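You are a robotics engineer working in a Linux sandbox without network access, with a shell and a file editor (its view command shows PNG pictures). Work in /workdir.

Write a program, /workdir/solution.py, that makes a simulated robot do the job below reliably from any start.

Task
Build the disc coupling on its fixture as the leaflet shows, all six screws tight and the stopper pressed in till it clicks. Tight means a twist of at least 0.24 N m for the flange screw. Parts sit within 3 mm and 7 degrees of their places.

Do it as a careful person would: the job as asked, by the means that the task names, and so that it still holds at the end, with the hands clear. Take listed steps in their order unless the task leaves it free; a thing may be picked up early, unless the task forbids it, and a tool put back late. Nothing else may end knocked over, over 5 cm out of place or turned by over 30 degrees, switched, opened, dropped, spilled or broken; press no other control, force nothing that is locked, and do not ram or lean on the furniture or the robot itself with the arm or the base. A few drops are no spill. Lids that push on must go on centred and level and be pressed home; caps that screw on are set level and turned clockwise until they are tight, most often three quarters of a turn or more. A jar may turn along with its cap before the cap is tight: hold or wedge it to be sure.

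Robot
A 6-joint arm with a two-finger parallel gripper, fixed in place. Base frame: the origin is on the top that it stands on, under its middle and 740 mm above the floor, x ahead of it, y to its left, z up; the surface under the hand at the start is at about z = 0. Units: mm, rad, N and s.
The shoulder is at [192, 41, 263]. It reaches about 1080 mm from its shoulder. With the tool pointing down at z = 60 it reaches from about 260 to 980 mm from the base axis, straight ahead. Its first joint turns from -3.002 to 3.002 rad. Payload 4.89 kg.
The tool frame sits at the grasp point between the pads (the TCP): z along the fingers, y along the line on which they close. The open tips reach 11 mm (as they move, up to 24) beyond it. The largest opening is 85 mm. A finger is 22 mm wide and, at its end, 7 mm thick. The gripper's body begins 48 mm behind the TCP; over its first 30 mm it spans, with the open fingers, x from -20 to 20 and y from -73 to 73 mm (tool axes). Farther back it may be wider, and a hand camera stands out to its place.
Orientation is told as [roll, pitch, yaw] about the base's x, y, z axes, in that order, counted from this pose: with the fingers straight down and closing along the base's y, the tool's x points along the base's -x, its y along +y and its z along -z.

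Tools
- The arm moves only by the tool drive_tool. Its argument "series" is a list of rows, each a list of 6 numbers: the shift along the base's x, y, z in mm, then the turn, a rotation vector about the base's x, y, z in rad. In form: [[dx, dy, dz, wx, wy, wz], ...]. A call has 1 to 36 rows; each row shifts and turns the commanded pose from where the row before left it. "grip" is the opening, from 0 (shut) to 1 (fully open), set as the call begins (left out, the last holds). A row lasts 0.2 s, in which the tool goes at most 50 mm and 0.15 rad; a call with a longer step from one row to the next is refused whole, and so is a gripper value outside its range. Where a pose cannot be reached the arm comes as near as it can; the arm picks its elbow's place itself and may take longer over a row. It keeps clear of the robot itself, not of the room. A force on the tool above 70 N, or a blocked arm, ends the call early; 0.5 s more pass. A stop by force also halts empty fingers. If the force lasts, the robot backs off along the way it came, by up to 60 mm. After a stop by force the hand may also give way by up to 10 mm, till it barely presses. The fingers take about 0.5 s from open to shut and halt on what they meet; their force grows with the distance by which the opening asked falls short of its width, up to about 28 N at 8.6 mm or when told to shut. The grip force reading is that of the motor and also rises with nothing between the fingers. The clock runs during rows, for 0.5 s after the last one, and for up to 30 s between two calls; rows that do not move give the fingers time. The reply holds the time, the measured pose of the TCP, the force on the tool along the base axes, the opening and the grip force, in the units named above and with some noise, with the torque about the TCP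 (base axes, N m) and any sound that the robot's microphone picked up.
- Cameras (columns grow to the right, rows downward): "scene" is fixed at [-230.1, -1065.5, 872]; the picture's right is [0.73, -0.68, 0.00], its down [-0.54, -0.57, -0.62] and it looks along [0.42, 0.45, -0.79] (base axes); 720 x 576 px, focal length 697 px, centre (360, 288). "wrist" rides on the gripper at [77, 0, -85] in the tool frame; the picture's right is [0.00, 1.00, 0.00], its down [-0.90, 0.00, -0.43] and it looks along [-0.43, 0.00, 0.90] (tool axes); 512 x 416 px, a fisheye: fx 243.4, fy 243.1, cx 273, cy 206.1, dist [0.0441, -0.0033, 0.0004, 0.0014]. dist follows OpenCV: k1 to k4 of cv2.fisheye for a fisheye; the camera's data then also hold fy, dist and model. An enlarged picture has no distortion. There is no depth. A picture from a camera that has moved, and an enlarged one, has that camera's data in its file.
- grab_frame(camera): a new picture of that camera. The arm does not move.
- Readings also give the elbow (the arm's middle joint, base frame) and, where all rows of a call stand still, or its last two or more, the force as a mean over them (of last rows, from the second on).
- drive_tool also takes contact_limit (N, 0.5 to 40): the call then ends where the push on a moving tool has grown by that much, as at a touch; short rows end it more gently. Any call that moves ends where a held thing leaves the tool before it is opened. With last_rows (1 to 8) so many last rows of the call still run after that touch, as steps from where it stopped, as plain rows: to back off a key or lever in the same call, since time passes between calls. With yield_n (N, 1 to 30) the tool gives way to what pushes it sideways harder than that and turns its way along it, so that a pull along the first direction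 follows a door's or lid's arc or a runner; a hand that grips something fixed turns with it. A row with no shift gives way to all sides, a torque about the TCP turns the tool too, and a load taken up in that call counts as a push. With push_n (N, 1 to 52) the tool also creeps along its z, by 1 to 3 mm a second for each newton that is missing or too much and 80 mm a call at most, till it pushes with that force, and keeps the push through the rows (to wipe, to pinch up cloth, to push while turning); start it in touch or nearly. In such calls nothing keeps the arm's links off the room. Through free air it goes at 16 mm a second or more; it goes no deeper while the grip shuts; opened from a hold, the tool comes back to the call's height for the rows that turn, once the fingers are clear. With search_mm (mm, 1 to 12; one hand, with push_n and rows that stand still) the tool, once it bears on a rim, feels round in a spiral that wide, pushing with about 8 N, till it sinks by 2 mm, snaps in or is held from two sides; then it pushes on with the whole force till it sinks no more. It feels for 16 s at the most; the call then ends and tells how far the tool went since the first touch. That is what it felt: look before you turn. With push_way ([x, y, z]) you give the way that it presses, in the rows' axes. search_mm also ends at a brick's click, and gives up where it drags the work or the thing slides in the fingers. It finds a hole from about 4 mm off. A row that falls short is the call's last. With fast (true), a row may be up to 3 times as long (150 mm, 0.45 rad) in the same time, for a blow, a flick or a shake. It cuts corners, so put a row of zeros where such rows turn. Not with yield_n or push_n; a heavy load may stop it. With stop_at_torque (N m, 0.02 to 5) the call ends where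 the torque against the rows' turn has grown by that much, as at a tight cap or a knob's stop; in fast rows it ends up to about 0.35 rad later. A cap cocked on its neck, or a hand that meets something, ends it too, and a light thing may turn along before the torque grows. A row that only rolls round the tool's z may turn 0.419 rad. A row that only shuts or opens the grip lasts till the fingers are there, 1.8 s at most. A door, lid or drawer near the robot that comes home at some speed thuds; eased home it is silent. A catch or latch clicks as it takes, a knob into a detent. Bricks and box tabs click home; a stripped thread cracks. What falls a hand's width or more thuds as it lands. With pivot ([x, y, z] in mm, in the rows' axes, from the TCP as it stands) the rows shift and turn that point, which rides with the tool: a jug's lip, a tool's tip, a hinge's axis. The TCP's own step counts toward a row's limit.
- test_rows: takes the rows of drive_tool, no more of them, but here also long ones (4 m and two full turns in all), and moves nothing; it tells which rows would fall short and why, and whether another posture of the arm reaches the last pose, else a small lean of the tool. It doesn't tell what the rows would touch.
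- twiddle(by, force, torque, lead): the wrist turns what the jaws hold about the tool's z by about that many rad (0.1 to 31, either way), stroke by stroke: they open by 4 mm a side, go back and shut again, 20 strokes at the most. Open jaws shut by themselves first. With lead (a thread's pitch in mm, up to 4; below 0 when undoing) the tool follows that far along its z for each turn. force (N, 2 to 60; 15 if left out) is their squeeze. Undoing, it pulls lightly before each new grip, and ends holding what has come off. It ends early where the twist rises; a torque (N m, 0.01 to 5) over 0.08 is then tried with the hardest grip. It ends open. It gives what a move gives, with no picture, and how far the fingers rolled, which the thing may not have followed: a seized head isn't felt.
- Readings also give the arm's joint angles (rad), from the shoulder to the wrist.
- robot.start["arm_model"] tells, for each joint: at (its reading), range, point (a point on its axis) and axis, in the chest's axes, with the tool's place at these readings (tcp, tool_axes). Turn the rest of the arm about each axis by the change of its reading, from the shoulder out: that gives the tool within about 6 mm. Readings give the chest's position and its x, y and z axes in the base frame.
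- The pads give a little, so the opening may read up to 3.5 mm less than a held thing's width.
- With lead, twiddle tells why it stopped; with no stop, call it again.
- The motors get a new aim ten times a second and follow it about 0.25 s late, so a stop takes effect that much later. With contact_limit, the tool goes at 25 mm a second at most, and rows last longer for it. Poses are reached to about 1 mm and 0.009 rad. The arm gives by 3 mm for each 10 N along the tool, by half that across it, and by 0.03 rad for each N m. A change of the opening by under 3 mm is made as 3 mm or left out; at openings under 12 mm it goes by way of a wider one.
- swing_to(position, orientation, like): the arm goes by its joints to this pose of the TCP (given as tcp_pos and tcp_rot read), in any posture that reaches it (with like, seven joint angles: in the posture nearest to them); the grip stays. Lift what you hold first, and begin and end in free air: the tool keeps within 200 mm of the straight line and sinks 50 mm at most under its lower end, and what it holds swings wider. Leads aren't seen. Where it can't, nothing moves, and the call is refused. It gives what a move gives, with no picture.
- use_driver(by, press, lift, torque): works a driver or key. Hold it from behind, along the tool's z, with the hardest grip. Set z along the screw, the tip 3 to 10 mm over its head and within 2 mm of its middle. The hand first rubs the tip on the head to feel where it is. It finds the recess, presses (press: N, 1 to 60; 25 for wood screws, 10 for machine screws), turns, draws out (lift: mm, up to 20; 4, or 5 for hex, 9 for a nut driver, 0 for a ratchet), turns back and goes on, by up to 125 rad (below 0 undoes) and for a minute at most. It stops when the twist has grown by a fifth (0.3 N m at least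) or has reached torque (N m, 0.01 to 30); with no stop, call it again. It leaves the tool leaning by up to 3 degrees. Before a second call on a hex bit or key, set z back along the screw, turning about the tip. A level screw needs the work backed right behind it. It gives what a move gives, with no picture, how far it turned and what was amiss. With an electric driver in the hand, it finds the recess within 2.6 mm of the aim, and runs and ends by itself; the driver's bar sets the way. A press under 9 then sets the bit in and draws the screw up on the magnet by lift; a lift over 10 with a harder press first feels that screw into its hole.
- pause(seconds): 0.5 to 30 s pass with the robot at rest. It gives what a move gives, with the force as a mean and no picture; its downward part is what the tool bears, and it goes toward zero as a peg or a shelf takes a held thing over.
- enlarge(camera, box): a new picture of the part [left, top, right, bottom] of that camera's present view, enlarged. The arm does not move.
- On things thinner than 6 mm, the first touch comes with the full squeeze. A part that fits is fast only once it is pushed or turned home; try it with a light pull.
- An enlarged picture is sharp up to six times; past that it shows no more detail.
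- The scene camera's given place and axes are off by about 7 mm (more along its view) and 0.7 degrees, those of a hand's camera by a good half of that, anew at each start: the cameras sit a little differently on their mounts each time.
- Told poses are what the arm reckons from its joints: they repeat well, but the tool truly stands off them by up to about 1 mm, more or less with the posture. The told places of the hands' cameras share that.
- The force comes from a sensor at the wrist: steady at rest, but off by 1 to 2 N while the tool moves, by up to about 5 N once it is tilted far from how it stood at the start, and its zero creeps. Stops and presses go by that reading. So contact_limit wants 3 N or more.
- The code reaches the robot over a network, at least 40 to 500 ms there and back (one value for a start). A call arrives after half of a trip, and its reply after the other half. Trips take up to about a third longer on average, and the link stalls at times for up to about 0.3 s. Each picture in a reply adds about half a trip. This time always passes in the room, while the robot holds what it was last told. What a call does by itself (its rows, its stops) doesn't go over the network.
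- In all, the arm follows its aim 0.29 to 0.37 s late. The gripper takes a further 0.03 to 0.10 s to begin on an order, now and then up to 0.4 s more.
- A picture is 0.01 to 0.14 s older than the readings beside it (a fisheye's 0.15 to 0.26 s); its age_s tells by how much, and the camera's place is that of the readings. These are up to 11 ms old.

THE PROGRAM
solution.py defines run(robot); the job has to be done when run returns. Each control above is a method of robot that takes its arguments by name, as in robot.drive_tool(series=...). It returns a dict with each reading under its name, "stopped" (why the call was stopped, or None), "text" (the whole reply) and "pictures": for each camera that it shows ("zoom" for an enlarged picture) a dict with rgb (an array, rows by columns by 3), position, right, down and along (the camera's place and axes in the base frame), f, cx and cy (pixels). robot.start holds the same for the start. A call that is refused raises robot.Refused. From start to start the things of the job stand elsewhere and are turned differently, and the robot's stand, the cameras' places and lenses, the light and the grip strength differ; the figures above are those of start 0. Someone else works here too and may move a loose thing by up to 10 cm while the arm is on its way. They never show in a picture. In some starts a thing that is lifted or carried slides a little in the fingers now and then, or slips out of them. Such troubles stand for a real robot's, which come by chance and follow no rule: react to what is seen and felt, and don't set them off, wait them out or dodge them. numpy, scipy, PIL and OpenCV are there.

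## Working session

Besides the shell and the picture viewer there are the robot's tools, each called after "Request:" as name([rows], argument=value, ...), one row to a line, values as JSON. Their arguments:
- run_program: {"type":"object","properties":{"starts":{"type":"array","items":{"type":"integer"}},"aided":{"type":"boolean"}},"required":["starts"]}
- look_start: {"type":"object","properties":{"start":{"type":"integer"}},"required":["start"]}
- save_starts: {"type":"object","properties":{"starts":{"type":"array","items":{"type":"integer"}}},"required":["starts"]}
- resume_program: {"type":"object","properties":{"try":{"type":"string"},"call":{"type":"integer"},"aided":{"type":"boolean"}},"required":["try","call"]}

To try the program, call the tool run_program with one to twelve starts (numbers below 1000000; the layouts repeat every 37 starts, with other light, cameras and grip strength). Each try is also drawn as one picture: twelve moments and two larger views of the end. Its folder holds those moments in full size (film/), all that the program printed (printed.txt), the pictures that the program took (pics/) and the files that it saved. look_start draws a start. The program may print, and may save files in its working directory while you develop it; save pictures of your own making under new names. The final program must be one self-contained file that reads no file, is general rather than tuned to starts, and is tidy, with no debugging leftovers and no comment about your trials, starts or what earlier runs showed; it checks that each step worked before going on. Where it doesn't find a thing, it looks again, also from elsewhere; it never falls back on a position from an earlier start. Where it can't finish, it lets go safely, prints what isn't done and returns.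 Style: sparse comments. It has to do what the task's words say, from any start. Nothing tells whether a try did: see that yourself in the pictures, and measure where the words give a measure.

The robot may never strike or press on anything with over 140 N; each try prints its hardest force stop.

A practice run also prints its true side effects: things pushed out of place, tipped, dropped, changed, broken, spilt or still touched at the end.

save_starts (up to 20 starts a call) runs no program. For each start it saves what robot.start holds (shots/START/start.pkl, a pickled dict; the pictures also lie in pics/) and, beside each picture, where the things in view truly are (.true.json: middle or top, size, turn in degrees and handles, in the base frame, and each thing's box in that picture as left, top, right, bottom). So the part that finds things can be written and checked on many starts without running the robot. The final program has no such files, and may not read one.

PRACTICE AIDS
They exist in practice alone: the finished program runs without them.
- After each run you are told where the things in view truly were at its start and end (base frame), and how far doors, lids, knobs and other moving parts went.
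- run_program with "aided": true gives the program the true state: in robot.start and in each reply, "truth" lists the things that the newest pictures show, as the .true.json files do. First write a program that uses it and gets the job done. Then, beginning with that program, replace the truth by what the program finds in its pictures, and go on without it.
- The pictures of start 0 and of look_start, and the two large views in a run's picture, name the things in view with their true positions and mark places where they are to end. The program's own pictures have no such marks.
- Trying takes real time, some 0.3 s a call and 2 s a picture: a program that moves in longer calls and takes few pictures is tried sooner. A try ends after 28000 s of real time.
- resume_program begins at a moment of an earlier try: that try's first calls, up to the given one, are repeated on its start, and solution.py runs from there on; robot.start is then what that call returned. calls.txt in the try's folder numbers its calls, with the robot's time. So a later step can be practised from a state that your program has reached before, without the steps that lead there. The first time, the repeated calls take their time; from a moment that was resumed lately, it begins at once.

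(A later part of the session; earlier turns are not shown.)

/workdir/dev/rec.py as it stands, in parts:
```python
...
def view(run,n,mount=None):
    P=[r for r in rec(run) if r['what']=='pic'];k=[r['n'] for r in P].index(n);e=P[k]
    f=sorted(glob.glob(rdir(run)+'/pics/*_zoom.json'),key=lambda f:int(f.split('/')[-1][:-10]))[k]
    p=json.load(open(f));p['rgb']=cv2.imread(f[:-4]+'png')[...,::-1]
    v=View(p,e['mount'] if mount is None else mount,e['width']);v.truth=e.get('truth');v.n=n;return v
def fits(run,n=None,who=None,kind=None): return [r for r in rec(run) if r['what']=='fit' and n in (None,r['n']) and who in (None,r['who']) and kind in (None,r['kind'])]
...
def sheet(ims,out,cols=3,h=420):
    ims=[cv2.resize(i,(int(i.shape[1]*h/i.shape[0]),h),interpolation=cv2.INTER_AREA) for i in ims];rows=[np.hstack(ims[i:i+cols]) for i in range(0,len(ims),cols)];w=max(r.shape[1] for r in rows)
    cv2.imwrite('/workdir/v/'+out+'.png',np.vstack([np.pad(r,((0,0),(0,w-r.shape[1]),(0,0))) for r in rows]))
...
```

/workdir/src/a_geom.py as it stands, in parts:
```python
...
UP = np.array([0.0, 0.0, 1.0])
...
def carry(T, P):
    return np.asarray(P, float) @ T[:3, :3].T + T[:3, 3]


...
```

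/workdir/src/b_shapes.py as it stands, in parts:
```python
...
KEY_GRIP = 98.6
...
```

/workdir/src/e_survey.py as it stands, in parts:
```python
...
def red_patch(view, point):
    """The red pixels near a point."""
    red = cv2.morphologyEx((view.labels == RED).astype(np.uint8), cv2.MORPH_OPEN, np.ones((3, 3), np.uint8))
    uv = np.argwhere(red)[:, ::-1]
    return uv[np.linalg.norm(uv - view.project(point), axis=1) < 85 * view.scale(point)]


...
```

Request:
run_program(starts=[44,83,37,64,94,50], aided=true)

```text
start 44: the program ran to its end; ended at 1505 s after 753 calls; force stops 0; side effects: none; picture: runs/024_start44/film.png
truly, at the start (base frame, mm): thick lobed hub middle [416.0, -292.0, 16.0], turned -152.0 degrees; flex disc middle [760.0, -267.0, 6.0], turned -50.0 degrees; thin lobed hub middle [608.0, -114.0, 16.0], turned 148.0 degrees; spacer bush middle [754.0, -529.0, 8.0], turned -10.0 degrees; spacer bush middle [806.0, -555.0, 8.0], turned 111.0 degrees; spacer bush middle [595.0, -345.0, 8.0], turned -47.0 degrees; spacer bush middle [655.0, -458.0, 8.0], turned 103.0 degrees; spacer bush middle [802.0, -722.0, 8.0], turned 93.0 degrees; spacer bush middle [703.0, -716.0, 8.0], turned 38.0 degrees; flange screw middle [822.0, -334.0, 7.0], turned -36.0 degrees; flange screw middle [779.0, -400.0, 7.0], turned -32.0 degrees; flange screw middle [962.0, -401.0, 7.0], turned -36.0 degrees; flange screw middle [572.0, -265.0, 7.0], turned 21.0 degrees; flange screw middle [546.0, -467.0, 7.0], turned -69.0 degrees; flange screw middle [910.0, -355.0, 7.0], turned 60.0 degrees; bore stopper middle [637.0, -619.0, 9.0], turned -164.0 degrees
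truly, at the end (base frame, mm): thin lobed hub middle [680.0, -383.0, 74.0], turned 133.0 degrees; flange screw middle [672.0, -348.0, 60.0], turned 167.0 degrees; flange screw middle [779.0, -400.0, 7.0], turned -32.0 degrees; bore stopper middle [637.0, -619.0, 9.0], turned -164.0 degrees; red hex key middle [926.0, -578.0, 96.0], turned -25.0 degrees; key block middle [910.0, -574.0, 21.0], turned -24.0 degrees; screw block middle [860.0, -420.0, 12.0], turned -45.0 degrees; leaflet middle [930.0, -191.0, 133.0], turned -45.0 degrees
Not done: putting the key away failed
Not done: 1 x stopper not fitted
Not done: 1 x screw not fitted
Not done: 3 screws not tight
calls 753, robot 1505 s, real 2331 s

start 83: the program ran to its end; ended at 1357 s after 740 calls; force stops 0; side effects: none; picture: runs/024_start83/film.png
truly, at the start (base frame, mm): thick lobed hub middle [191.0, -444.0, 16.0], turned -40.0 degrees; flex disc middle [391.0, -526.0, 6.0], turned -84.0 degrees; thin lobed hub middle [320.0, -351.0, 16.0], turned -89.0 degrees; spacer bush middle [57.0, -735.0, 8.0], turned -5.0 degrees; spacer bush middle [416.0, -613.0, 8.0], turned -65.0 degrees; spacer bush middle [215.0, -843.0, 8.0], turned 14.0 degrees; spacer bush middle [177.0, -615.0, 8.0], turned 110.0 degrees; spacer bush middle [384.0, -868.0, 8.0], turned 139.0 degrees; spacer bush middle [85.0, -878.0, 8.0], turned -31.0 degrees; flange screw middle [288.0, -456.0, 7.0], turned -175.0 degrees; flange screw middle [303.0, -780.0, 7.0], turned 92.0 degrees; flange screw middle [345.0, -872.0, 7.0], turned -73.0 degrees; flange screw middle [322.0, -546.0, 7.0], turned 19.0 degrees; flange screw middle [233.0, -732.0, 7.0], turned 60.0 degrees; flange screw middle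 [134.0, -704.0, 7.0], turned -88.0 degrees; bore stopper middle [112.0, -606.0, 9.0], turned -126.0 degrees
truly, at the end (base frame, mm): thick lobed hub middle [261.0, -600.0, 36.0], turned -92.0 degrees; flex disc middle [261.0, -600.0, 42.0], turned -91.0 degrees; thin lobed hub middle [262.0, -601.0, 74.0], turned -151.0 degrees; spacer bush middle [278.0, -631.0, 53.0], turned -102.0 degrees; flange screw middle [298.0, -528.0, 11.0], turned -53.0 degrees; flange screw middle [226.0, -600.0, 60.0], turned 159.0 degrees; flange screw middle [295.0, -601.0, 38.0], turned -17.0 degrees; flange screw middle [279.0, -570.0, 60.0], turned -4.0 degrees; flange screw middle [242.0, -630.0, 38.0], turned 35.0 degrees; flange screw middle [244.0, -569.0, 38.0], turned 81.0 degrees; bore stopper middle [112.0, -606.0, 9.0], turned -126.0 degrees; leaflet middle [579.0, -630.0, 133.0], turned -90.0 degrees; screw block middle [362.0, -761.0, 12.0], turned -91.0 degrees
fitting a screw: the screw slipped from the fingers
fitting a bush: the bush slipped from the fingers
fitting a screw: the hand cannot get at the screw
fitting a screw: the hand cannot get at the screw
fitting a screw: the hand cannot get at the screw
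fitting a screw: the hand cannot get at the screw
fitting a screw: the hand cannot get at the screw
fitting a screw: the hand cannot get at the screw
fitting a screw: the hand cannot get at the screw
fitting a screw: the hand cannot get at the screw
fitting a screw: the hand cannot get at the screw
fitting a screw: the hand cannot get at the screw
fitting a screw: the hand cannot get at the screw
fitting a screw: the hand cannot get at the screw
Not done: fitting a screw failed
Not done: 1 x stopper not fitted
Not done: 1 x screw not fitted
Not done: 3 screws not tight
calls 740, robot 1357 s, real 2195 s

start 37: the program ran to its end; ended at 847 s after 551 calls; force stops 0; side effects: none; picture: runs/024_start37/film.png
truly, at the start (base frame, mm): thick lobed hub middle [116.0, -492.0, 16.0], turned -115.0 degrees; flex disc middle [394.0, -613.0, 6.0], turned -89.0 degrees; thin lobed hub middle [322.0, -387.0, 16.0], turned 75.0 degrees; spacer bush middle [248.0, -815.0, 8.0], turned -18.0 degrees; spacer bush middle [129.0, -809.0, 8.0], turned -124.0 degrees; spacer bush middle [245.0, -535.0, 8.0], turned -100.0 degrees; spacer bush middle [273.0, -750.0, 8.0], turned -147.0 degrees; spacer bush middle [428.0, -951.0, 8.0], turned -162.0 degrees; spacer bush middle [159.0, -764.0, 8.0], turned 65.0 degrees; flange screw middle [433.0, -712.0, 7.0], turned 110.0 degrees; flange screw middle [212.0, -816.0, 7.0], turned -21.0 degrees; flange screw middle [314.0, -615.0, 11.0], turned -62.0 degrees; flange screw middle [153.0, -682.0, 7.0], turned 123.0 degrees; flange screw middle [287.0, -951.0, 7.0], turned -26.0 degrees; flange screw middle [212.0, -745.0, 7.0], turned -116.0 degrees; bore stopper middle [90.0, -865.0, 9.0], turned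 -16.0 degrees
truly, at the end (base frame, mm): thick lobed hub middle [261.0, -650.0, 36.0], turned -92.0 degrees; flex disc middle [260.0, -651.0, 42.0], turned -92.0 degrees; thin lobed hub middle [322.0, -387.0, 16.0], turned 75.0 degrees; spacer bush middle [279.0, -621.0, 53.0], turned -111.0 degrees; spacer bush middle [225.0, -649.0, 53.0], turned -179.0 degrees; spacer bush middle [472.0, -976.0, 8.0], turned -163.0 degrees; spacer bush middle [244.0, -620.0, 39.0], turned 63.0 degrees; flange screw middle [295.0, -651.0, 38.0], turned 62.0 degrees; flange screw middle [212.0, -816.0, 7.0], turned -21.0 degrees; flange screw middle [244.0, -620.0, 38.0], turned 124.0 degrees; flange screw middle [242.0, -680.0, 38.0], turned -95.0 degrees; flange screw middle [287.0, -951.0, 7.0], turned -26.0 degrees; flange screw middle [212.0, -745.0, 7.0], turned -116.0 degrees; bore stopper middle [90.0, -865.0, 9.0], turned -16.0 degrees; red hex key middle [340.0, -939.0, 60.0], turned -76.0 degrees; key block middle [340.0, -940.0, 21.0], turned -90.0 degrees
fitting a bush: the bush is not where it was
fitting a bush: the hand cannot get at the bush
fitting a bush: the hand cannot get at the bush
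fitting a bush: the hand cannot get at the bush
fitting a bush: the hand cannot get at the bush
fitting a bush: the hand cannot get at the bush
fitting a bush: the hand cannot get at the bush
fitting a bush: the hand cannot get at the bush
fitting a bush: the hand cannot get at the bush
fitting a bush: the hand cannot get at the bush
fitting a bush: the hand cannot get at the bush
Not done: fitting a bush failed
Not done: 1 x bush not fitted
Not done: 1 x thin hub not fitted
Not done: 1 x stopper not fitted
Not done: 3 x screw not fitted
Not done: 3 screws not tight
calls 551, robot 847 s, real 1530 s

start 64: the program ran to its end; ended at 1455 s after 803 calls; force stops 0; side effects: none; picture: runs/024_start64/film.png
truly, at the start (base frame, mm): thick lobed hub middle [231.0, -468.0, 16.0], turned -84.0 degrees; flex disc middle [397.0, -470.0, 6.0], turned 141.0 degrees; thin lobed hub middle [139.0, -720.0, 16.0], turned -100.0 degrees; spacer bush middle [61.0, -832.0, 8.0], turned -71.0 degrees; spacer bush middle [449.0, -649.0, 8.0], turned -177.0 degrees; spacer bush middle [162.0, -839.0, 8.0], turned -116.0 degrees; spacer bush middle [228.0, -880.0, 8.0], turned -20.0 degrees; spacer bush middle [35.0, -547.0, 8.0], turned 88.0 degrees; spacer bush middle [64.0, -911.0, 8.0], turned -162.0 degrees; flange screw middle [83.0, -621.0, 7.0], turned -126.0 degrees; flange screw middle [154.0, -610.0, 7.0], turned -167.0 degrees; flange screw middle [298.0, -780.0, 7.0], turned -57.0 degrees; flange screw middle [397.0, -649.0, 7.0], turned 1.0 degrees; flange screw middle [366.0, -703.0, 7.0], turned -54.0 degrees; flange screw middle [249.0, -786.0, 7.0], turned -10.0 degrees; bore stopper middle [325.0, -962.0, 9.0], turned 139.0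 degrees
truly, at the end (base frame, mm): thick lobed hub middle [261.0, -650.0, 36.0], turned -91.0 degrees; flex disc middle [260.0, -650.0, 42.0], turned 148.0 degrees; thin lobed hub middle [260.0, -650.0, 74.0], turned -33.0 degrees; spacer bush middle [243.0, -620.0, 39.0], turned 151.0 degrees; spacer bush middle [279.0, -621.0, 53.0], turned 24.0 degrees; flange screw middle [242.0, -680.0, 38.0], turned -78.0 degrees; flange screw middle [278.0, -621.0, 56.0], turned 63.0 degrees; flange screw middle [243.0, -620.0, 38.0], turned 34.0 degrees; flange screw middle [295.0, -651.0, 38.0], turned 5.0 degrees; flange screw middle [276.0, -681.0, 56.0], turned -66.0 degrees; flange screw middle [225.0, -649.0, 56.0], turned 122.0 degrees; bore stopper middle [259.0, -650.0, 92.0], turned 136.0 degrees; screw block middle [361.0, -805.0, 12.0], turned -90.0 degrees; leaflet middle [579.0, -680.0, 133.0], turned -90.0 degrees; red hex key middle [444.0, -947.0, 60.0], turned -95.0 degrees; key block middle [443.0, -947.0, 21.0], turned -109.0 degrees
fitting a bush: the bush is not where it was
The coupling is built.
calls 803, robot 1455 s, real 2737 s

start 94: the program ran to its end; ended at 1604 s after 868 calls; force stops 0; side effects: none; picture: runs/024_start94/film.png
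truly, at the start (base frame, mm): thick lobed hub middle [210.0, -491.0, 16.0], turned 67.0 degrees; flex disc middle [321.0, -629.0, 6.0], turned -91.0 degrees; thin lobed hub middle [347.0, -446.0, 16.0], turned 106.0 degrees; spacer bush middle [233.0, -757.0, 8.0], turned -36.0 degrees; spacer bush middle [72.0, -741.0, 8.0], turned 73.0 degrees; spacer bush middle [392.0, -774.0, 8.0], turned 86.0 degrees; spacer bush middle [99.0, -597.0, 8.0], turned 133.0 degrees; spacer bush middle [391.0, -821.0, 8.0], turned 155.0 degrees; spacer bush middle [94.0, -821.0, 8.0], turned 116.0 degrees; flange screw middle [34.0, -885.0, 7.0], turned 173.0 degrees; flange screw middle [140.0, -793.0, 7.0], turned -179.0 degrees; flange screw middle [340.0, -536.0, 7.0], turned 50.0 degrees; flange screw middle [331.0, -703.0, 7.0], turned -164.0 degrees; flange screw middle [54.0, -970.0, 7.0], turned -173.0 degrees; flange screw middle [150.0, -639.0, 10.0], turned 156.0 degrees; bore stopper middle [325.0, -965.0, 9.0], turned -70.0 degrees
truly, at the end (base frame, mm): thick lobed hub middle [210.0, -650.0, 36.0], turned 28.0 degrees; flex disc middle [211.0, -650.0, 42.0], turned -92.0 degrees; thin lobed hub middle [210.0, -650.0, 74.0], turned 88.0 degrees; flange screw middle [176.0, -649.0, 56.0], turned -176.0 degrees; flange screw middle [192.0, -680.0, 38.0], turned -137.0 degrees; flange screw middle [194.0, -620.0, 38.0], turned 83.0 degrees; flange screw middle [230.0, -621.0, 56.0], turned 110.0 degrees; flange screw middle [245.0, -651.0, 38.0], turned -73.0 degrees; flange screw middle [227.0, -681.0, 56.0], turned -141.0 degrees; bore stopper middle [211.0, -650.0, 92.0], turned -72.0 degrees; screw block middle [312.0, -804.0, 12.0], turned -90.0 degrees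; red hex key middle [238.0, -957.0, 60.0], turned -86.0 degrees; leaflet middle [529.0, -680.0, 133.0], turned -90.0 degrees; key block middle [238.0, -957.0, 21.0], turned -73.0 degrees; stop sleeve middle [170.0, -280.0, 10.0], turned -90.0 degrees
fitting a thin hub: the thin hub slipped from the fingers
fitting a screw: the screw slipped from the fingers
fitting a screw: the screw slipped from the fingers
fitting a screw: there is no room for the fingers at the screw
The coupling is built.
calls 868, robot 1604 s, real 3013 s

start 50: the program ran to its end; ended at 1394 s after 768 calls; force stops 0; side effects: none; picture: runs/024_start50/film.png
truly, at the start (base frame, mm): thick lobed hub middle [100.0, -400.0, 16.0], turned -41.0 degrees; flex disc middle [363.0, -557.0, 6.0], turned -152.0 degrees; thin lobed hub middle [332.0, -386.0, 16.0], turned 26.0 degrees; spacer bush middle [430.0, -816.0, 8.0], turned 11.0 degrees; spacer bush middle [116.0, -840.0, 8.0], turned -146.0 degrees; spacer bush middle [441.0, -725.0, 8.0], turned -37.0 degrees; spacer bush middle [199.0, -440.0, 8.0], turned 23.0 degrees; spacer bush middle [157.0, -726.0, 8.0], turned -124.0 degrees; spacer bush middle [206.0, -646.0, 8.0], turned 121.0 degrees; flange screw middle [160.0, -521.0, 7.0], turned -158.0 degrees; flange screw middle [136.0, -654.0, 7.0], turned -138.0 degrees; flange screw middle [239.0, -727.0, 7.0], turned -28.0 degrees; flange screw middle [239.0, -473.0, 11.0], turned 98.0 degrees; flange screw middle [155.0, -599.0, 7.0], turned -101.0 degrees; flange screw middle [307.0, -663.0, 7.0], turned 14.0 degrees; bore stopper middle [233.0, -778.0, 9.0], turned 89.0 degrees
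truly, at the end (base frame, mm): thick lobed hub middle [260.0, -550.0, 36.0], turned 28.0 degrees; flex disc middle [260.0, -551.0, 42.0], turned 148.0 degrees; thin lobed hub middle [261.0, -550.0, 74.0], turned -33.0 degrees; flange screw middle [279.0, -521.0, 56.0], turned 4.0 degrees; flange screw middle [243.0, -520.0, 38.0], turned 149.0 degrees; flange screw middle [295.0, -551.0, 38.0], turned -18.0 degrees; flange screw middle [225.0, -550.0, 56.0], turned 160.0 degrees; flange screw middle [242.0, -580.0, 38.0], turned -152.0 degrees; flange screw middle [277.0, -582.0, 56.0], turned -22.0 degrees; bore stopper middle [260.0, -551.0, 91.0], turned 86.0 degrees; screw block middle [362.0, -705.0, 12.0], turned -90.0 degrees; red hex key middle [362.0, -839.0, 60.0], turned -75.0 degrees; leaflet middle [580.0, -578.0, 133.0], turned -91.0 degrees; key block middle [363.0, -838.0, 21.0], turned -88.0 degrees; rusty piston middle [350.0, -170.0, 63.0], turned -90.0 degrees
The coupling is built.
calls 768, robot 1394 s, real 2807 s
```

```bash
cd /workdir/dev; grep -E "START|DONE|TROUBLE|DRAG|UNREACH" /tmp/m.txt | cut -c1-150 | grep -v START; cat lg.py; python3 sm.py 24:44 | tail -30 | cut -c1-220
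```

```text
DONE 18 robot 522 s cpu 140
DONE 19 robot 483 s cpu 186
DONE 20 robot 534 s cpu 156
DONE 21 robot 499 s cpu 138
DONE 22 robot 542 s cpu 118
DONE 24 robot 507 s cpu 86
DONE 25 robot 458 s cpu 90
DONE 26 robot 446 s cpu 103
DONE 31 robot 433 s cpu 60
DONE 32 robot 492 s cpu 84
DONE 33 robot 477 s cpu 269
DONE 34 robot 458 s cpu 115
DONE 12 robot 538 s cpu 118
DONE 15 robot 551 s cpu 96
DONE 16 robot 487 s cpu 125
DONE 28 robot 502 s cpu 98
DONE 30 robot 544 s cpu 116
  DRAG screw [-41.82 120.68   8.63] yaw57.7 z[0.522 0.827 0.21 ] along 0.95
DONE 13 robot 496 s cpu 129
"""lg.py RUN [from to] [-g regex] [-v regex]: compact log"""
import sys,re,glob
a=sys.argv[1:];g=v=None
if '-g' in a: i=a.index('-g');g=a[i+1];del a[i:i+2]
if '-v' in a: i=a.index('-v');v=a[i+1];del a[i:i+2]
run=a[0] if 'start' in a[0] else '%03d_start%s'%(int(a[0].split(':')[0]),a[0].split(':')[1])
lo,hi=(int(a[1]),int(a[2])) if len(a)>1 else (0,99999);n=0
def num(m):
    return '['+' '.join(('%g'%float(x)) if float(x) else '0' for x in m.group(1).replace(',',' ').split())+']'
for l in open('/workdir/runs/%s/log.txt'%run):
    l=l.rstrip();m=re.match(r'#(\d+)',l)
    if m: n=int(m.group(1))
    if not lo<=n<=hi or re.search(r' pic cpu',l) or g and not re.search(g,l) or v and re.search(v,l): continue
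    if m:
        l=re.sub(r' (\w+>)*(\w+) \[series=',r' \2[',l);l=re.sub(r' g\d+ cpu\S+ dt\S+','',l)
        l=re.sub(r'F\[([^\]]*)\]',lambda m:'F['+' '.join('%.0f'%float(x) for x in m.group(1).split(',')[:2])+' %.1f]'%float(m.group(1).split(',')[2]),l)
        l=re.sub(r'T\[[^,]*,[^,]*, ([^\]]*)\]',r'Tz\1',l)
        l=l.replace('contact_limit','cl').replace('stop_at_torque','sat').replace('stopped in row','STOP').replace(': the force on the tool changed by as much as was asked','')
        l=re.sub(r'; the tool went on.*|; the .*| \| tool went.*','',l)
    else: l='%d%s'%(n,re.sub(r'^ +',' ',l)) if g else l.strip()
    l=re.sub(r'\[([-0-9., e]+)\]',num,l).replace(' z[0 0 1]','').replace(' score','').replace('refine','').replace('fitted','').replace(' moved','')
    print(l[:210])
24:44 
#0 looking over the table: t54 
#63 finding the key: t54 
#63 clearing the fixture: 
#63 thick hub: lean0 f94 c87 c83 r98 L10.7 c64 c61 c58 c50 r96 L9.1 SEARCH c62 c55 c57 c41 r95 L8.8 SEARCH c62 c60 c57 c52 r95 L10.7 SEARCH INSERT-no#101 SET_DOWN#101 L1.3 lean0 f63 c68 c65 r97 L8.8 c44 c59 c39 c62 r97 L
#209 bush: lean0 f90 c85 c89 r94 L-0.3 r97 r89 
#226 bush: lean0 f94 c85 c87 r87 L0.0 r91 r90 
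#243 bush: lean0 f94 c88 c84 r91 L0.0 r93 r86 
#260 disc: lean0 f88 c94 c95 r92 L0.3 r86 r89 r89 
#278 screw: lean52 f90 c72 c68 r89 L-0.0 r82 r89 r64 
#296 screw: lean33 f65 c82 c79 r89 L0.1 r72 r87 r81 
#314 screw: lean27 f81 c69 c73 r95 L-0.3 r61 r91 r86 
#333 TIGHT: t859 
#446 TIGHT: t984 
#504 TIGHT: t1106 
#561 putting the key away: t1128 
#572 bush: lean10 f85 c88 c87 r91 L0.5 r91 r81 
#589 bush: lean19 f74 c92 c83 r92 L0.0 r93 r85 
#606 bush: lean39 f59 c60 c71 c68 c70 c66 r86 L-0.0 r92 r78 
#623 thin hub: lean0 f95 c92 c94 r90 L0.4 r80 r96 r96 
#641 screw: lean26 f64 c79 c80 r90 L-0.1 r80 r85 r78 
#659 screw: SET_ASIDE#659 lean6 f71 SET_DOWN#665 L0.9 lean52 f77 c63 c63 c62 c66 c76 r91 L0.5 r77 r81 r74 
#688 screw: 
#688 putting the key away: !!#722 putting the key away failed t1428 
#722 putting the key away: !!#749 putting the key away failed
```

```bash
cd /workdir/dev; python3 lg.py 24:44 688 712 | cut -c1-190; python3 sm.py 24:44 | grep "thick hub" | fold -w 200
```

```text
(refit) screw 0.74 [0.27 0.62 -0.87] [-0.028 0.027 0] err[0.4 0.4 -0.5] tilt0
< confirm True
< persist <screw [654.4 -405.9 70.1] y42.6>
> persist  fitting a screw 12
> fetch screw [72]
> stow_key holder
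> persist  putting the key away
> move_key True
> take <key [842.8 -436.8 5.2] y-0.1 z[0.093 0.036 0.995]> <grip lean34 w16/34 c12>
#689 t1354 go[8 grip=0.40] [854.5 -432.8 154.9] j6 -0.67 F[4 0 1.4] Tz0.01 w33.6
(fit_part) rack 0.94 [0.2 -0.07 0.02] [0 0 0]
key_fit 0.96 [842.7 -436.7 5.2] y-0.2 z[0.095 0.036 0.995]
#692 t1357 take[3] [854.2 -433 145.5] j6 -0.67 F[3 0 0.6] Tz0.03 w33.6
#693 t1360 take[11 cl=5] [854.4 -432.9 99.7] j6 -0.67 F[3 0 1.2] Tz0.05 w33.6
#694 t1362 grip[3 grip=0.00] [854.4 -432.9 99.9] j6 -0.67 F[3 0 1.5] Tz0.03 w16.0
#695 t1364 rise[6] [854.2 -433.6 162.6] j6 -0.67 F[4 0 -0.2] Tz0.05 w16.0
< take None hold [62 0 72.6] y179.9 z[-0.628 0.001 -0.779]
> check_hold
key_fit 0.32
< check_hold True hold [67.2 -0.5 67.3] y-180.0 z[-0.624 0.003 -0.782]
> insert <holder [910.8 -574.4 0] y66.1> [910.8 -574.4 5] y-23.9 36.50 4.00
#697 t1366 go[6] [927.6 -581.4 146.1] j6 -0.28 F[3 0 1] Tz-0.1 w16.0
> check_hold
key_fit 0.18
< check_hold False hold [67.2 -0.5 67.3] y-180.0 z[-0.624 0.003 -0.782]
< insert False
< move_key None
> move_key True
> check_hold
key_fit 0.12
< check_hold False hold [67.2 -0.5 67.3] y-180.0 z[-0.624 0.003 -0.782]
> insert <holder [910.8 -574.4 0] y66.1> [910.8 -574.4 5] y-23.9 36.50 4.00
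#700 t1373 go[3] [927.6 -581.4 146] j6 -0.28 F[3 1 0.5] Tz-0.1 w16.0
> check_hold
key_fit 0.19
< check_hold False hold [67.2 -0.5 67.3] y-180.0 z[-0.624 0.003 -0.782]
< insert False
< move_key None
> move_key True
> check_hold
key_fit 0.12
< check_hold False hold [67.2 -0.5 67.3] y-180.0 z[-0.624 0.003 -0.782]
> insert <holder [910.8 -574.4 0] y66.1> [910.8 -574.4 5] y-23.9 36.50 4.00
#703 t1381 go[3] [927.6 -581.4 146] j6 -0.28 F[2 1 0.4] Tz-0.12 w16.0
> check_hold
key_fit 0.19
< check_hold False hold [67.2 -0.5 67.3] y-180.0 z[-0.624 0.003 -0.782]
< insert False
< move_key None
> move_key True
> check_hold
key_fit 0.12
< check_hold False hold [67.2 -0.5 67.3] y-180.0 z[-0.624 0.003 -0.782]
> insert <holder [910.8 -574.4 0] y66.1> [910.8 -574.4 5] y-23.9 36.50 4.00
#706 t1389 go[3] [927.6 -581.4 146] j6 -0.28 F[2 1 0.4] Tz-0.09 w16.0
> check_hold
key_fit 0.12
< check_hold False hold [67.2 -0.5 67.3] y-180.0 z[-0.624 0.003 -0.782]
< insert False
< move_key None
> move_key True
> check_hold
key_fit 0.12
< check_hold False hold [67.2 -0.5 67.3] y-180.0 z[-0.624 0.003 -0.782]
> insert <holder [910.8 -574.4 0] y66.1> [910.8 -574.4 5] y-23.9 36.50 4.00
#709 t1397 go[3] [927.6 -581.4 146] j6 -0.28 F[2 1 0.4] Tz-0.08 w16.0
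> check_hold
key_fit 0.12
< check_hold False hold [67.2 -0.5 67.3] y-180.0 z[-0.624 0.003 -0.782]
< insert False
< move_key None
> move_key True
> check_hold
key_fit 0.12
< check_hold False hold [67.2 -0.5 67.3] y-180.0 z[-0.624 0.003 -0.782]
> insert <holder [910.8 -574.4 0] y66.1> [910.8 -574.4 5] y-23.9 36.50 4.00
#712 t1404 go[3] [928.4 -582.1 145.8] j6 -0.28 F[3 0 0.4] Tz-0.07 w16.0
> check_hold
#63 thick hub: lean0 f94 c87 c83 r98 L10.7 c64 c61 c58 c50 r96 L9.1 SEARCH c62 c55 c57 c41 r95 L8.8 SEARCH c62 c60 c57 c52 r95 L10.7 SEARCH INSERT-no#101 SET_DOWN#101 L1.3 lean0 f63 c68 c65 r97 L8.8 c
44 c59 c39 c62 r97 L10.4 SEARCH c59 c53 c61 c50 r98 L9.8 SEARCH c54 c55 c51 c51 r97 L9.0 SEARCH INSERT-no#144 SET_DOWN#144 L-0.1 lean0 f91 c90 c64 c64 c66 c60 r97 L10.8 c54 c59 c55 c49 r96 L10.6 SEARC
H c43 c55 c58 c44 r97 L9.1 SEARCH c38 c57 c56 c59 r97 L15.7 SEARCH INSERT-no#187 SET_DOWN#187 L2.0 lean0 f91 c87 c87 r98 L0.3 r94 r91 
```

```bash
cd /workdir/dev; python3 rec.py 24:44 691 696 696r 698 698r 753r h400; python3 lg.py 24:44 63 86 | cut -c1-190
```

```text
found rack 0.96 [860.6 -419.3 0.2] y45.1 z[-0.001 0 1]
found key 0.79 [910.2 -574.2 5.7] y-23.9 z[0.004 -0.004 1]
found holder 0.86 [910.4 -574.6 0] y65.9
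found thick hub 0.90 [415.1 -292 0.3] y-1.9 z[-0.001 0 1] err[-0.9 0 0.3] tilt0
found thin hub 0.95 [607.7 -113.7 -0.2] y57.6 z[-0.001 0.001 1] err[-0.3 0.3 -0.2] tilt0
found disc 0.90 [759.8 -267 -0.1] y100.2 z[-0.001 0.001 1] err[-0.2 0 -0.1] tilt0
found stopper 0.85 [637.1 -619.8 0] y0.0 err[0.1 -0.8 0] tilt0
found screw 0.96 [955.2 -406.4 8.6] y-143.0 z[-0.781 -0.589 0.209] err[0.8 0.3 -0.5] tilt78
found screw 0.95 [824.8 -325.1 8.7] y71.6 z[0.308 0.928 0.209] err[-0.2 -0.1 -0.3] tilt78
found screw 0.95 [536.8 -468 8.6] y-176.2 z[-0.976 -0.065 0.209] err[0.2 -0.4 -0.4] tilt78
found screw 0.93 [916.9 -362.1 8.5] y-47.3 z[0.663 -0.719 0.209] err[0.5 -0.2 -0.5] tilt78
found screw 0.92 [772.7 -407.4 8.7] y-129.8 z[-0.626 -0.751 0.209] err[-0.3 -0.1 -0.4] tilt78
found screw 0.90 [563.7 -261.7 8.5] y157.6 z[-0.904 0.373 0.209] err[0.5 -0.3 -0.5] tilt78
found bush 0.85 [595.4 -344.6 0] y-0.0 err[0.4 0.4 0] tilt0
found bush 0.83 [654.9 -458.2 0] y0.0 err[-0.1 -0.2 0] tilt0
found bush 0.82 [753.9 -529 0] y0.0 err[-0.1 0 0] tilt0
found bush 0.77 [703 -716.4 0] y-0.0 err[0 -0.4 0] tilt0
found bush 0.75 [805.7 -554.9 0] y-0.0 err[-0.3 0.1 0] tilt0
found bush 0.75 [801.5 -720.3 0] y0.0 err[-0.5 1.7 0] tilt0
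key_fit 0.97 [910.4 -574.3 5.4] y-23.9 z[0.004 -0.003 1]
< persist True
> persist  finding the key
< persist [1]
> persist  clearing the fixture
< persist True
> persist  fitting a thick hub 12
> fetch thick hub [3]
> take <thick hub [415.1 -292 0.3] y-1.9 z[-0.001 0 1]> <grip lean0 w36/60 c0>
#64 t82 go[9 grip=0.71] [415.3 -291.7 76.6] j6 -1.51 F[0 -1 0.3] Tz0.02 w60.0
(fit_part) thick hub 0.94 [-0.17 0.37 -0.09] [0 0 0] err[-1.1 0.3 0.2] tilt0
#66 t84 take[3] [415.4 -291.8 56] j6 -1.51 F[0 -1 -0.2] Tz0.01 w60.0
#67 t86 take[5 cl=5] [414.8 -291.8 38.3] j6 -1.51 F[0 -1 1.4] Tz0.03 w60.0
#68 t88 grip[3 grip=0.00] [415 -292.1 38.5] j6 -1.51 F[0 -1 1] Tz0.03 w36.0
#69 t90 rise[5] [414.6 -291.5 84.6] j6 -1.51 F[1 -1 -2.2] Tz-0.02 w36.0
< take None hold [-0.2 0 38.3] y-148.0 z[0.001 0.003 -1]
< fetch True
> check_hold
(check_hold) thick hub 0.87 [0.03 -0.02 -0.04] [0.003 0.003 -0.002] err[-0.3 0.9 0.2] tilt0
< check_hold True hold [-0.2 0 38.4] y-147.9 z[-0.001 0 -1]
> insert <fixture [678.8 -381.8 -0.2] y-135.0> [678.8 -381.8 19.8] y-15.0 27.00 1.60
#71 t93 go[10] [745.3 -361.3 107.4] j6 -0.96 F[2 -1 -2.5] Tz0.0 w36.0
> check_hold
(check_hold) thick hub 0.83 [0 0 0.02] [0.001 0.001 0] err[-0.2 1.2 -0.2] tilt0
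< check_hold True hold [-0.2 0 38.3] y-147.9 z[-0.001 -0.001 -1]
(refit) fixture 0.98 [-0.03 0.11 -0.21] [0 0 0.001]
#74 t95 insert[3] [678 -381.8 107] j6 -1.03 F[0 -1 -2.4] Tz-0.01 w35.5
> lower [678.8 -381.7 19.6] y-15.0 27.00
#75 t97 lower[3] [678.2 -382 88.9] j6 -1.03 F[0 -1 -2.4] Tz-0.01 w35.5
#76 t100 lower[18 cl=6] [679.6 -382 68.7] j6 -1.04 F[1 -1 -2.3] Tz-0.01 w35.5 STOP 14
< lower 10.77
#77 t102 rise[7] [678.6 -381.9 94.8] j6 -1.04 F[0 -2 -3] Tz-0.01 w35.5
#78 t105 go[8] [745.6 -360.6 107.3] j6 -0.96 F[0 -1 -2.5] Tz0.0 w35.5
> check_hold
(check_hold) thick hub 0.64 [-1.01 -0.22 -0.85] [-0.01 0.026 0] err[-0.7 0.5 0.3] tilt2
(check_hold) thick hub 0.61 [-0.23 -0.34 -0.21] [0.002 -0.006 -0.001] err[-0.9 0.9 0.9] tilt2
(check_hold) thick hub 0.58 [0.21 -0.02 0.19] [0.012 -0.039 -0.002] err[-1.3 1 1.4] tilt2
(check_hold) thick hub 0.50 [-0.02 -0.15 -0.06] [-0.006 0.017 0] err[-0.1 1.3 -1.1] tilt2
< check_hold True hold [0.9 0 39.2] y-147.8 z[-0.029 0 -1]
(refit) fixture 0.96 [0.03 -0.04 -0.2] [0 0 0.001]
#81 t108 insert[3] [678.6 -381.7 107] j6 -1.04 F[1 0 -2.2] Tz0.0 w35.5
> lower [678.9 -381.9 19.6] y-15.0 27.00
#82 t109 lower[3] [678.7 -381.7 90] j6 -1.04 F[0 -1 -1.8] Tz0.01 w35.5
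#83 t113 lower[18 cl=6] [679.3 -382.1 67.9] j6 -1.05 F[1 -1 -2.6] Tz0.07 w35.5 STOP 15
< lower 9.10
#84 t121 insert[2 push_n=8 search_mm=3 push_way=[0 0 -1]] [679.1 -381.8 64.4] j6 -1.10 F[2 -1 5.4] Tz0.12 w35.5 the tool went since the first touch: [-0.1 0.4 -3.3] | STOP 2: it sank and bea
#85 t124 rise[8] [679.1 -381.5 95.6] j6 -1.10 F[0 0 -2.5] Tz0.0 w35.5
#86 t126 go[8] [745.4 -361.4 107.9] j6 -0.97 F[0 0 -2.3] Tz0.01 w35.5
> check_holdTraceback (most recent call last):
  File "/workdir/dev/rec.py", line 24, in <module>
    n=int(a.rstrip('r'));v=view(run,n);im=overlay(v,model('bush'),frame([0,0,5000]),gain=1.2);s=''
                           ~~~~^^^^^^^
  File "/workdir/dev/rec.py", line 7, in view
    P=[r for r in rec(run) if r['what']=='pic'];k=[r['n'] for r in P].index(n);e=P[k]
                                                  ~~~~~~~~~~~~~~~~~~~~~~~~~^^^
ValueError: 753 is not in list
```

View /workdir/v/o.png

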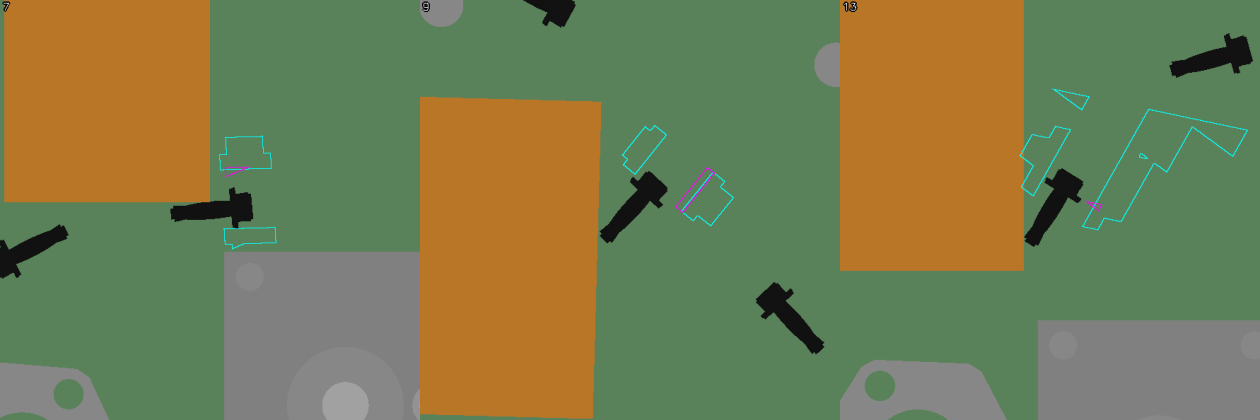

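```bash
cd /workdir/dev; python3 rec.py 24:44 691 696 696r 698 698r 72 h400
```

```text
(no output)
```

View /workdir/v/o.png

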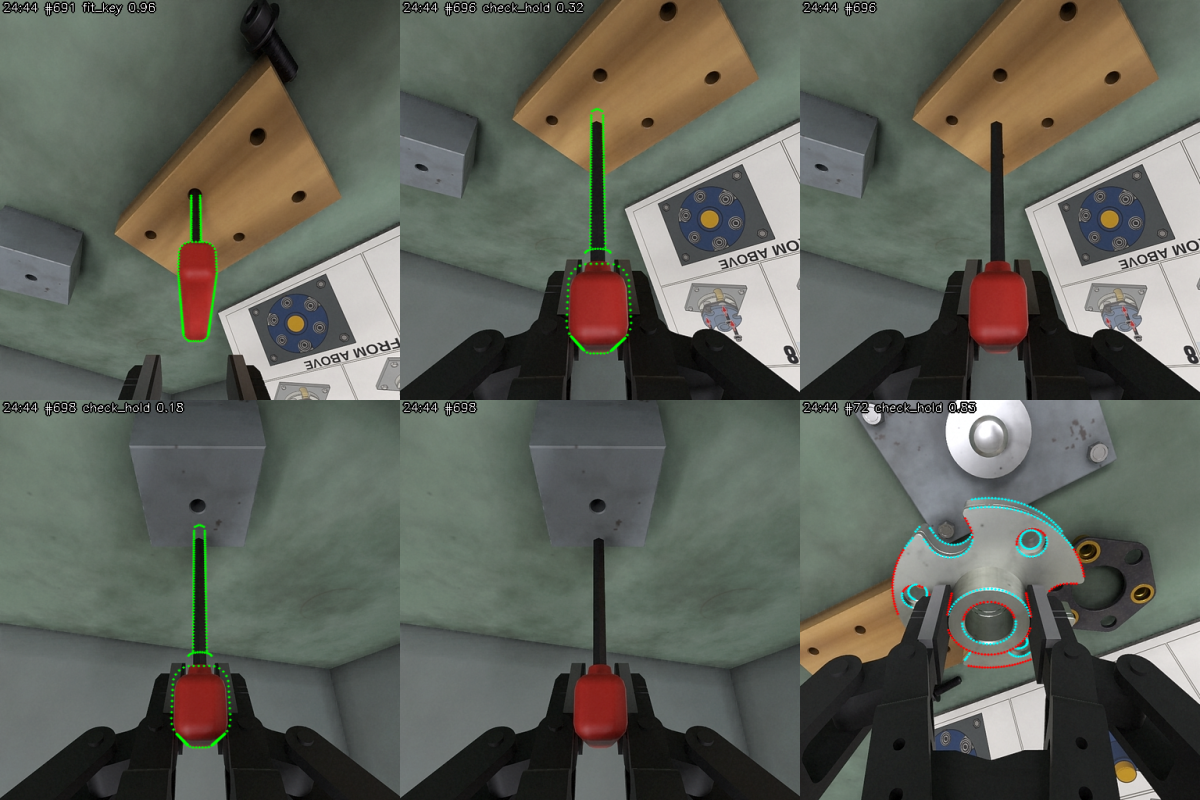

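```bash
cd /workdir/dev; for r in 21:0 21:7 21:13 21:23 21:27 21:29 24:83 24:37 24:64 24:94 24:50; do python3 sm.py $r | grep -E "thick hub|disc:|thin hub" | cut -c1-120 | tr '\n' '|'; echo; done; python3 lg.py 24:44 63 210 -g "> insert|lower\[1|search_mm|take None|refit|insert\[3" | cut -c1-175
cat > t44.py <<'E'
from rec import *
ims=[]
for n in (696,698):
    v=view('24:44',n);f=fits('24:44',n)[-1];p=red_patch(v,carry(f['T0'],UP*KEY_GRIP));im=v.rgb[...,::-1].copy();im[p[:,1],p[:,0]]=(0,255,255);ims.append(im)
sheet(ims,'o',2,500)
E
python3 t44.py
```

```text
#87 thick hub: lean0 f90 c80 c84 r96 L1.0 r89 r87 |#155 disc: lean0 f84 c91 c92 r89 L0.3 r78 r86 r87 |#508 thin hub: lean0 f93 c95 c94 r91 L0.6 r73 r94 r95 |
#101 thick hub: lean0 f91 c88 c87 r95 L0.3 r93 r89 |#193 disc: lean0 f87 c92 c94 r90 L0.6 r80 r89 r89 |#637 thin hub: lean0 f90 c87 c87 r83 L0.4 r86 r89 r89 |
#75 thick hub: lean10 f87 c84 c83 r96 L1.0 r79 r74 |#167 disc: lean0 f84 c93 c92 r95 L0.2 r81 r88 r87 |#480 thin hub: lean0 f92 c91 c83 r92 L0.5 r82 r85 r82 |
#62 thick hub: lean10 f90 c84 c80 r97 L0.9 r85 r85 |#130 disc: lean0 f79 c87 c91 r94 L0.2 r84 r84 r86 |#451 thin hub: lean0 f89 c88 c83 r84 L0.4 r87 r85 r84 |
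#63 thick hub: lean0 f91 c82 c85 r97 L0.9 r84 r83 |#131 disc: lean0 f89 c92 c90 r87 L0.4 r75 r87 r87 |#495 thin hub: lean0 f87 c88 c85 r92 L3.1 c77 r93 L3.5 SEARCH c62 c82 c82 c83 r90 L4.5 SEARCH r82 r85 r85 |
#73 thick hub: lean0 f89 c89 c86 r98 L0.8 r89 r87 |#153 disc: lean0 f89 c95 c95 r95 L0.6 r75 r91 r91 |#495 thin hub: lean0 f92 c91 c90 r92 L0.7 r87 r93 r93 |
#62 thick hub: lean0 f87 c84 c82 r95 L0.8 r88 r84 |#130 disc: lean0 f87 c90 c93 r91 L2.9 c79 r92 L5.1 SEARCH c77 r91 L5.5 SEARCH c83 r91 L4.5 SEARCH r89 r84 r85 |#562 thin hub: lean0 f87 c86 c85 r83 L0.6 r84 r84 r85 |
#73 thick hub: lean0 f86 c76 c80 r97 L1.1 r84 r76 |#141 disc: lean0 f88 c93 c89 r92 L0.2 r75 r87 r88 |
#62 thick hub: lean0 f91 c85 c89 r98 L0.6 r87 r83 |#130 disc: lean0 f93 c94 c94 r90 L0.4 r81 r88 r89 |#471 thin hub: lean0 f88 c92 c87 r94 L0.3 r87 r90 r90 |
#73 thick hub: lean0 f89 c87 c83 r98 L0.5 r90 r81 |#141 disc: lean0 f82 c91 c94 r90 L0.4 r82 r85 r84 |#487 thin hub: lean0 f90 !!#493 the thin hub slipped from the fingers LOOK_ABOUT#493 lean0 f89 c86 c83 r89 L0.3 r84 r88 |
#75 thick hub: lean10 f86 c86 c88 r96 L0.9 r82 r81 |#143 disc: lean0 f85 c93 c89 r92 L0.0 r76 r86 r87 |#455 thin hub: lean0 f91 c87 c86 r92 L0.3 r83 r90 r88 |
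69 < take None hold [-0.2 0 38.3] y-148.0 z[0.001 0.003 -1]
70 > insert <fixture [678.8 -381.8 -0.2] y-135.0> [678.8 -381.8 19.8] y-15.0 27.00 1.60
73 (refit) fixture 0.98 [-0.03 0.11 -0.21] [0 0 0.001]
80 (refit) fixture 0.96 [0.03 -0.04 -0.2] [0 0 0.001]
#84 t121 insert[2 push_n=8 search_mm=3 push_way=[0 0 -1]] [679.1 -381.8 64.4] j6 -1.10 F[2 -1 5.4] Tz0.12 w35.5 the tool went since the first touch: [-0.1 0.4 -3.3] | STOP 2: 
88 (refit) fixture 0.95 [0.15 0 -0.31] [0 0 0]
#92 t145 insert[2 push_n=8 search_mm=3 push_way=[0 0 -1]] [678.6 -382 64.3] j6 -1.12 F[0 0 5.5] Tz0.12 w35.5 the tool went since the first touch: [0.1 0.1 -3.3] | STOP 2: it s
96 (refit) fixture 0.95 [0.12 -0.02 -0.23] [0 0 0.001]
#100 t175 insert[2 push_n=8 search_mm=3 push_way=[0 0 -1]] [679 -381.9 67.8] j6 -1.11 F[2 -1 5] Tz0.01 w34.7 the tool went since the first touch: [1.4 0.3 -1.6]
112 < take None hold [0.2 0 38.5] y-114.8 z[0 0.002 -1]
113 > insert <fixture [678.8 -381.8 -0.2] y-135.0> [678.8 -381.8 19.8] y-15.0 27.00 1.60
116 (refit) fixture 0.97 [-0.07 0.31 -0.08] [0 0 0]
123 (refit) fixture 0.97 [-0.15 0.12 -0.22] [0 0 0]
#127 t226 insert[2 push_n=8 search_mm=3 push_way=[0 0 -1]] [678.8 -381.9 66.8] j6 -1.64 F[0 1 5.1] Tz0.0 w34.7 the tool went since the first touch: [-0.2 0.9 -1.2] | STOP 2: i
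131 (refit) fixture 0.98 [-0.08 0.23 -0.22] [0 0 0.001]
#135 t255 insert[2 push_n=8 search_mm=3 push_way=[0 0 -1]] [677.7 -382.3 67.3] j6 -1.57 F[1 0 5.2] Tz0.03 w34.7 the tool went since the first touch: [0 1.1 -0.8]
139 (refit) fixture 0.97 [0.01 0.3 -0.17] [0 0 0]
#143 t285 insert[2 push_n=8 search_mm=3 push_way=[0 0 -1]] [678.7 -382.5 67.1] j6 -1.60 F[1 0 5.4] Tz-0.04 w34.7 the tool went since the first touch: [0.7 0.4 -0.5]
155 < take None hold [0 0 38.4] y-95.7 z[0 -0.002 -1]
156 > insert <fixture [678.8 -381.8 -0.2] y-135.0> [678.8 -381.8 19.8] y-15.0 27.00 1.60
159 (refit) fixture 0.97 [-0.24 0 -0.37] [0 0 0]
166 (refit) fixture 0.96 [0.01 0.08 -0.31] [0 0 0]
#170 t348 insert[2 push_n=8 search_mm=3 push_way=[0 0 -1]] [680.8 -382.3 66.4] j6 -1.90 F[0 0 4.7] Tz-0.07 w34.7 the tool went since the first touch: [1.4 -0.6 -1.7]
174 (refit) fixture 0.97 [-0.06 0.15 -0.18] [0 0 0]
#178 t377 insert[2 push_n=8 search_mm=3 push_way=[0 0 -1]] [679.5 -381.5 67.2] j6 -1.94 F[1 0 4.9] Tz0.02 w34.7 the tool went since the first touch: [0.1 0.3 -0.8]
182 (refit) fixture 0.97 [-0.08 0.06 -0.23] [0 0 -0.001]
#186 t407 insert[2 push_n=8 search_mm=3 push_way=[0 0 -1]] [678.1 -383.3 68.1] j6 -1.94 F[1 -1 5.1] Tz0.02 w34.7 the tool went since the first touch: [-0.2 0.5 -1.1]
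198 < take None hold [0.4 0 38.5] y-69.0 z[-0.002 0.002 -1]
199 > insert <fixture [678.8 -381.8 -0.2] y-135.0> [678.8 -381.8 19.8] y-15.0 27.00 1.60
202 (refit) fixture 0.98 [-0.21 0.01 -0.26] [0 0 0]
208 (refit) thick hub 0.94 [-0.22 -0.41 0.33] [-0.006 -0.002 0.002] err[-0.4 0.9 0.1] tilt0
209 (refit) thick hub 0.91 [-0.29 -0.14 0] [0 0 0.002] err[-0.5 1 -0.2] tilt0
```

View /workdir/v/o.png

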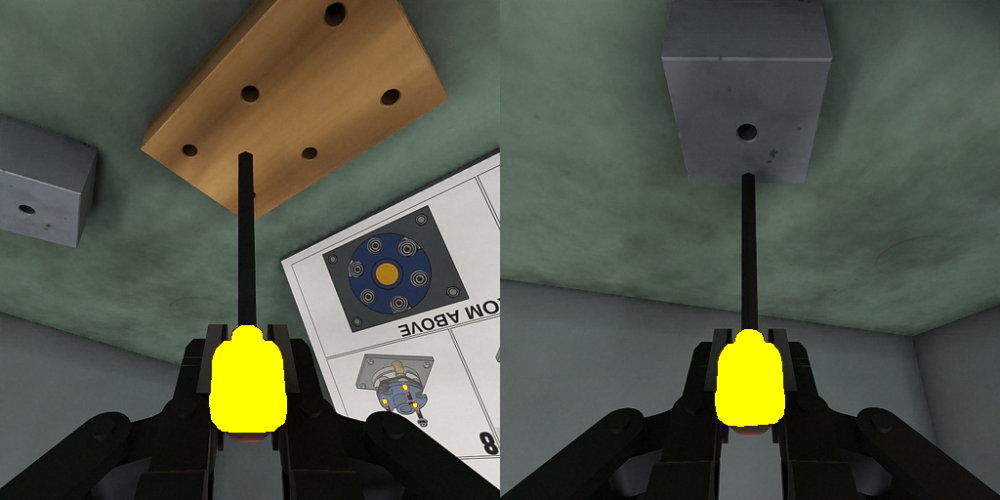

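```bash
cd /workdir/dev; python3 lg.py 24:83 137 175 -g "> insert|lower\[|search_mm|take None|refit|insert\[3|check_hold True|< lower" | cut -c1-215; grep -o "the tool went since.*" ../runs/024_start83/log.txt ../runs/021_start27/log.txt ../runs/024_start44/log.txt| cut -c20-260
```

```text
137 < check_hold True hold [0.2 -0.1 15.6] y-59.7 z[0 0.001 -1]
137 > insert <thick hub [260.6 -600.9 20] y59.4> [260.6 -600.9 35.5] y59.4 10.00 1.60
139 < check_hold True hold [0.2 -0.1 15.6] y-59.6 z[0 0.001 -1]
140 (refit) thick hub 0.91 [-0.02 -0.31 0.44] [0 0 -0.005] err[-0.4 -1.2 0.5] tilt0
143 < lower 2.94
146 < check_hold True hold [-0.6 -0.1 15.1] y-59.8 z[-0.017 0.001 -1]
147 (refit) thick hub 0.92 [-0.09 -0.08 0.47] [0 0 -0.003] err[-0.5 -1 0.5] tilt0
150 < lower 5.10
#151 t241 insert[2 push_n=8 search_mm=3 push_way=[0 0 -1]] [260.9 -600 53.1] j6 1.70 F[1 0 7.4] Tz0.02 w82.3 the tool went since the first touch: [-1 1.6 -3] | STOP 2: it sank and bears again, or is held from t
154 < check_hold True hold [-1 -0.1 14.9] y-59.9 z[-0.025 0.001 -1]
155 (refit) thick hub 0.91 [-0.91 0.32 0.3] [0 0 -0.007] err[-0.3 -0.6 0.3] tilt0
158 < lower 5.52
#159 t262 insert[2 push_n=8 search_mm=3 push_way=[0 0 -1]] [261.8 -600.6 52.9] j6 1.68 F[1 0 7.5] Tz0.02 w82.3 the tool went since the first touch: [0.4 1.1 -3.1] | STOP 2: it sank and bears again, or is held f
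162 < check_hold True hold [-1.1 -0.1 15] y-59.9 z[-0.04 0.001 -0.999]
163 (refit) thick hub 0.91 [-0.51 0.23 0.42] [0 0 0.013] err[0.1 -0.7 0.4] tilt0
166 < lower 4.50
#167 t291 insert[2 push_n=8 search_mm=3 push_way=[0 0 -1]] [264.2 -599.8 52.3] j6 1.68 F[2 0 7.5] Tz-0.05 w82.3 the tool went since the first touch: [1.9 1.6 -0.4]
170 (refit) thick hub 0.89 [-0.55 0.4 -0.01] [0 0 0] err[-1 -0.5 0] tilt0
171 (refit) disc 0.84 [0.85 0.35 0.52] [0 0 0.036] err[-0.1 -1.2 0] tilt0
172 (refit) disc 0.85 [0.52 0.36 0.02] [0 0 0.037] err[-0.4 -1.2 -0.5] tilt0
/log.txt:the tool went since the first touch: [-1.0, 1.6, -3.0] | stopped in row 2: it sank and bears again, or is held from two sides; the commanded pose is now the measured one
/log.txt:the tool went since the first touch: [0.4, 1.1, -3.1] | stopped in row 2: it sank and bears again, or is held from two sides; the commanded pose is now the measured one
/log.txt:the tool went since the first touch: [1.9, 1.6, -0.4]
/log.txt:the tool went since the first touch: [-1.8, -1.0, -1.8]
/log.txt:the tool went since the first touch: [1.5, -0.3, -2.7] | stopped in row 2: it sank and bears again, or is held from two sides; the commanded pose is now the measured one
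/log.txt:the tool went since the first touch: [-0.1, 0.4, -3.3] | stopped in row 2: it sank and bears again, or is held from two sides; the commanded pose is now the measured one
/log.txt:the tool went since the first touch: [0.1, 0.1, -3.3] | stopped in row 2: it sank and bears again, or is held from two sides; the commanded pose is now the measured one
/log.txt:the tool went since the first touch: [1.4, 0.3, -1.6]
/log.txt:the tool went since the first touch: [-0.2, 0.9, -1.2] | stopped in row 2: it sank and bears again, or is held from two sides; the commanded pose is now the measured one
/log.txt:the tool went since the first touch: [0.0, 1.1, -0.8]
/log.txt:the tool went since the first touch: [0.7, 0.4, -0.5]
/log.txt:the tool went since the first touch: [1.4, -0.6, -1.7]
/log.txt:the tool went since the first touch: [0.1, 0.3, -0.8]
/log.txt:the tool went since the first touch: [-0.2, 0.5, -1.1]
```

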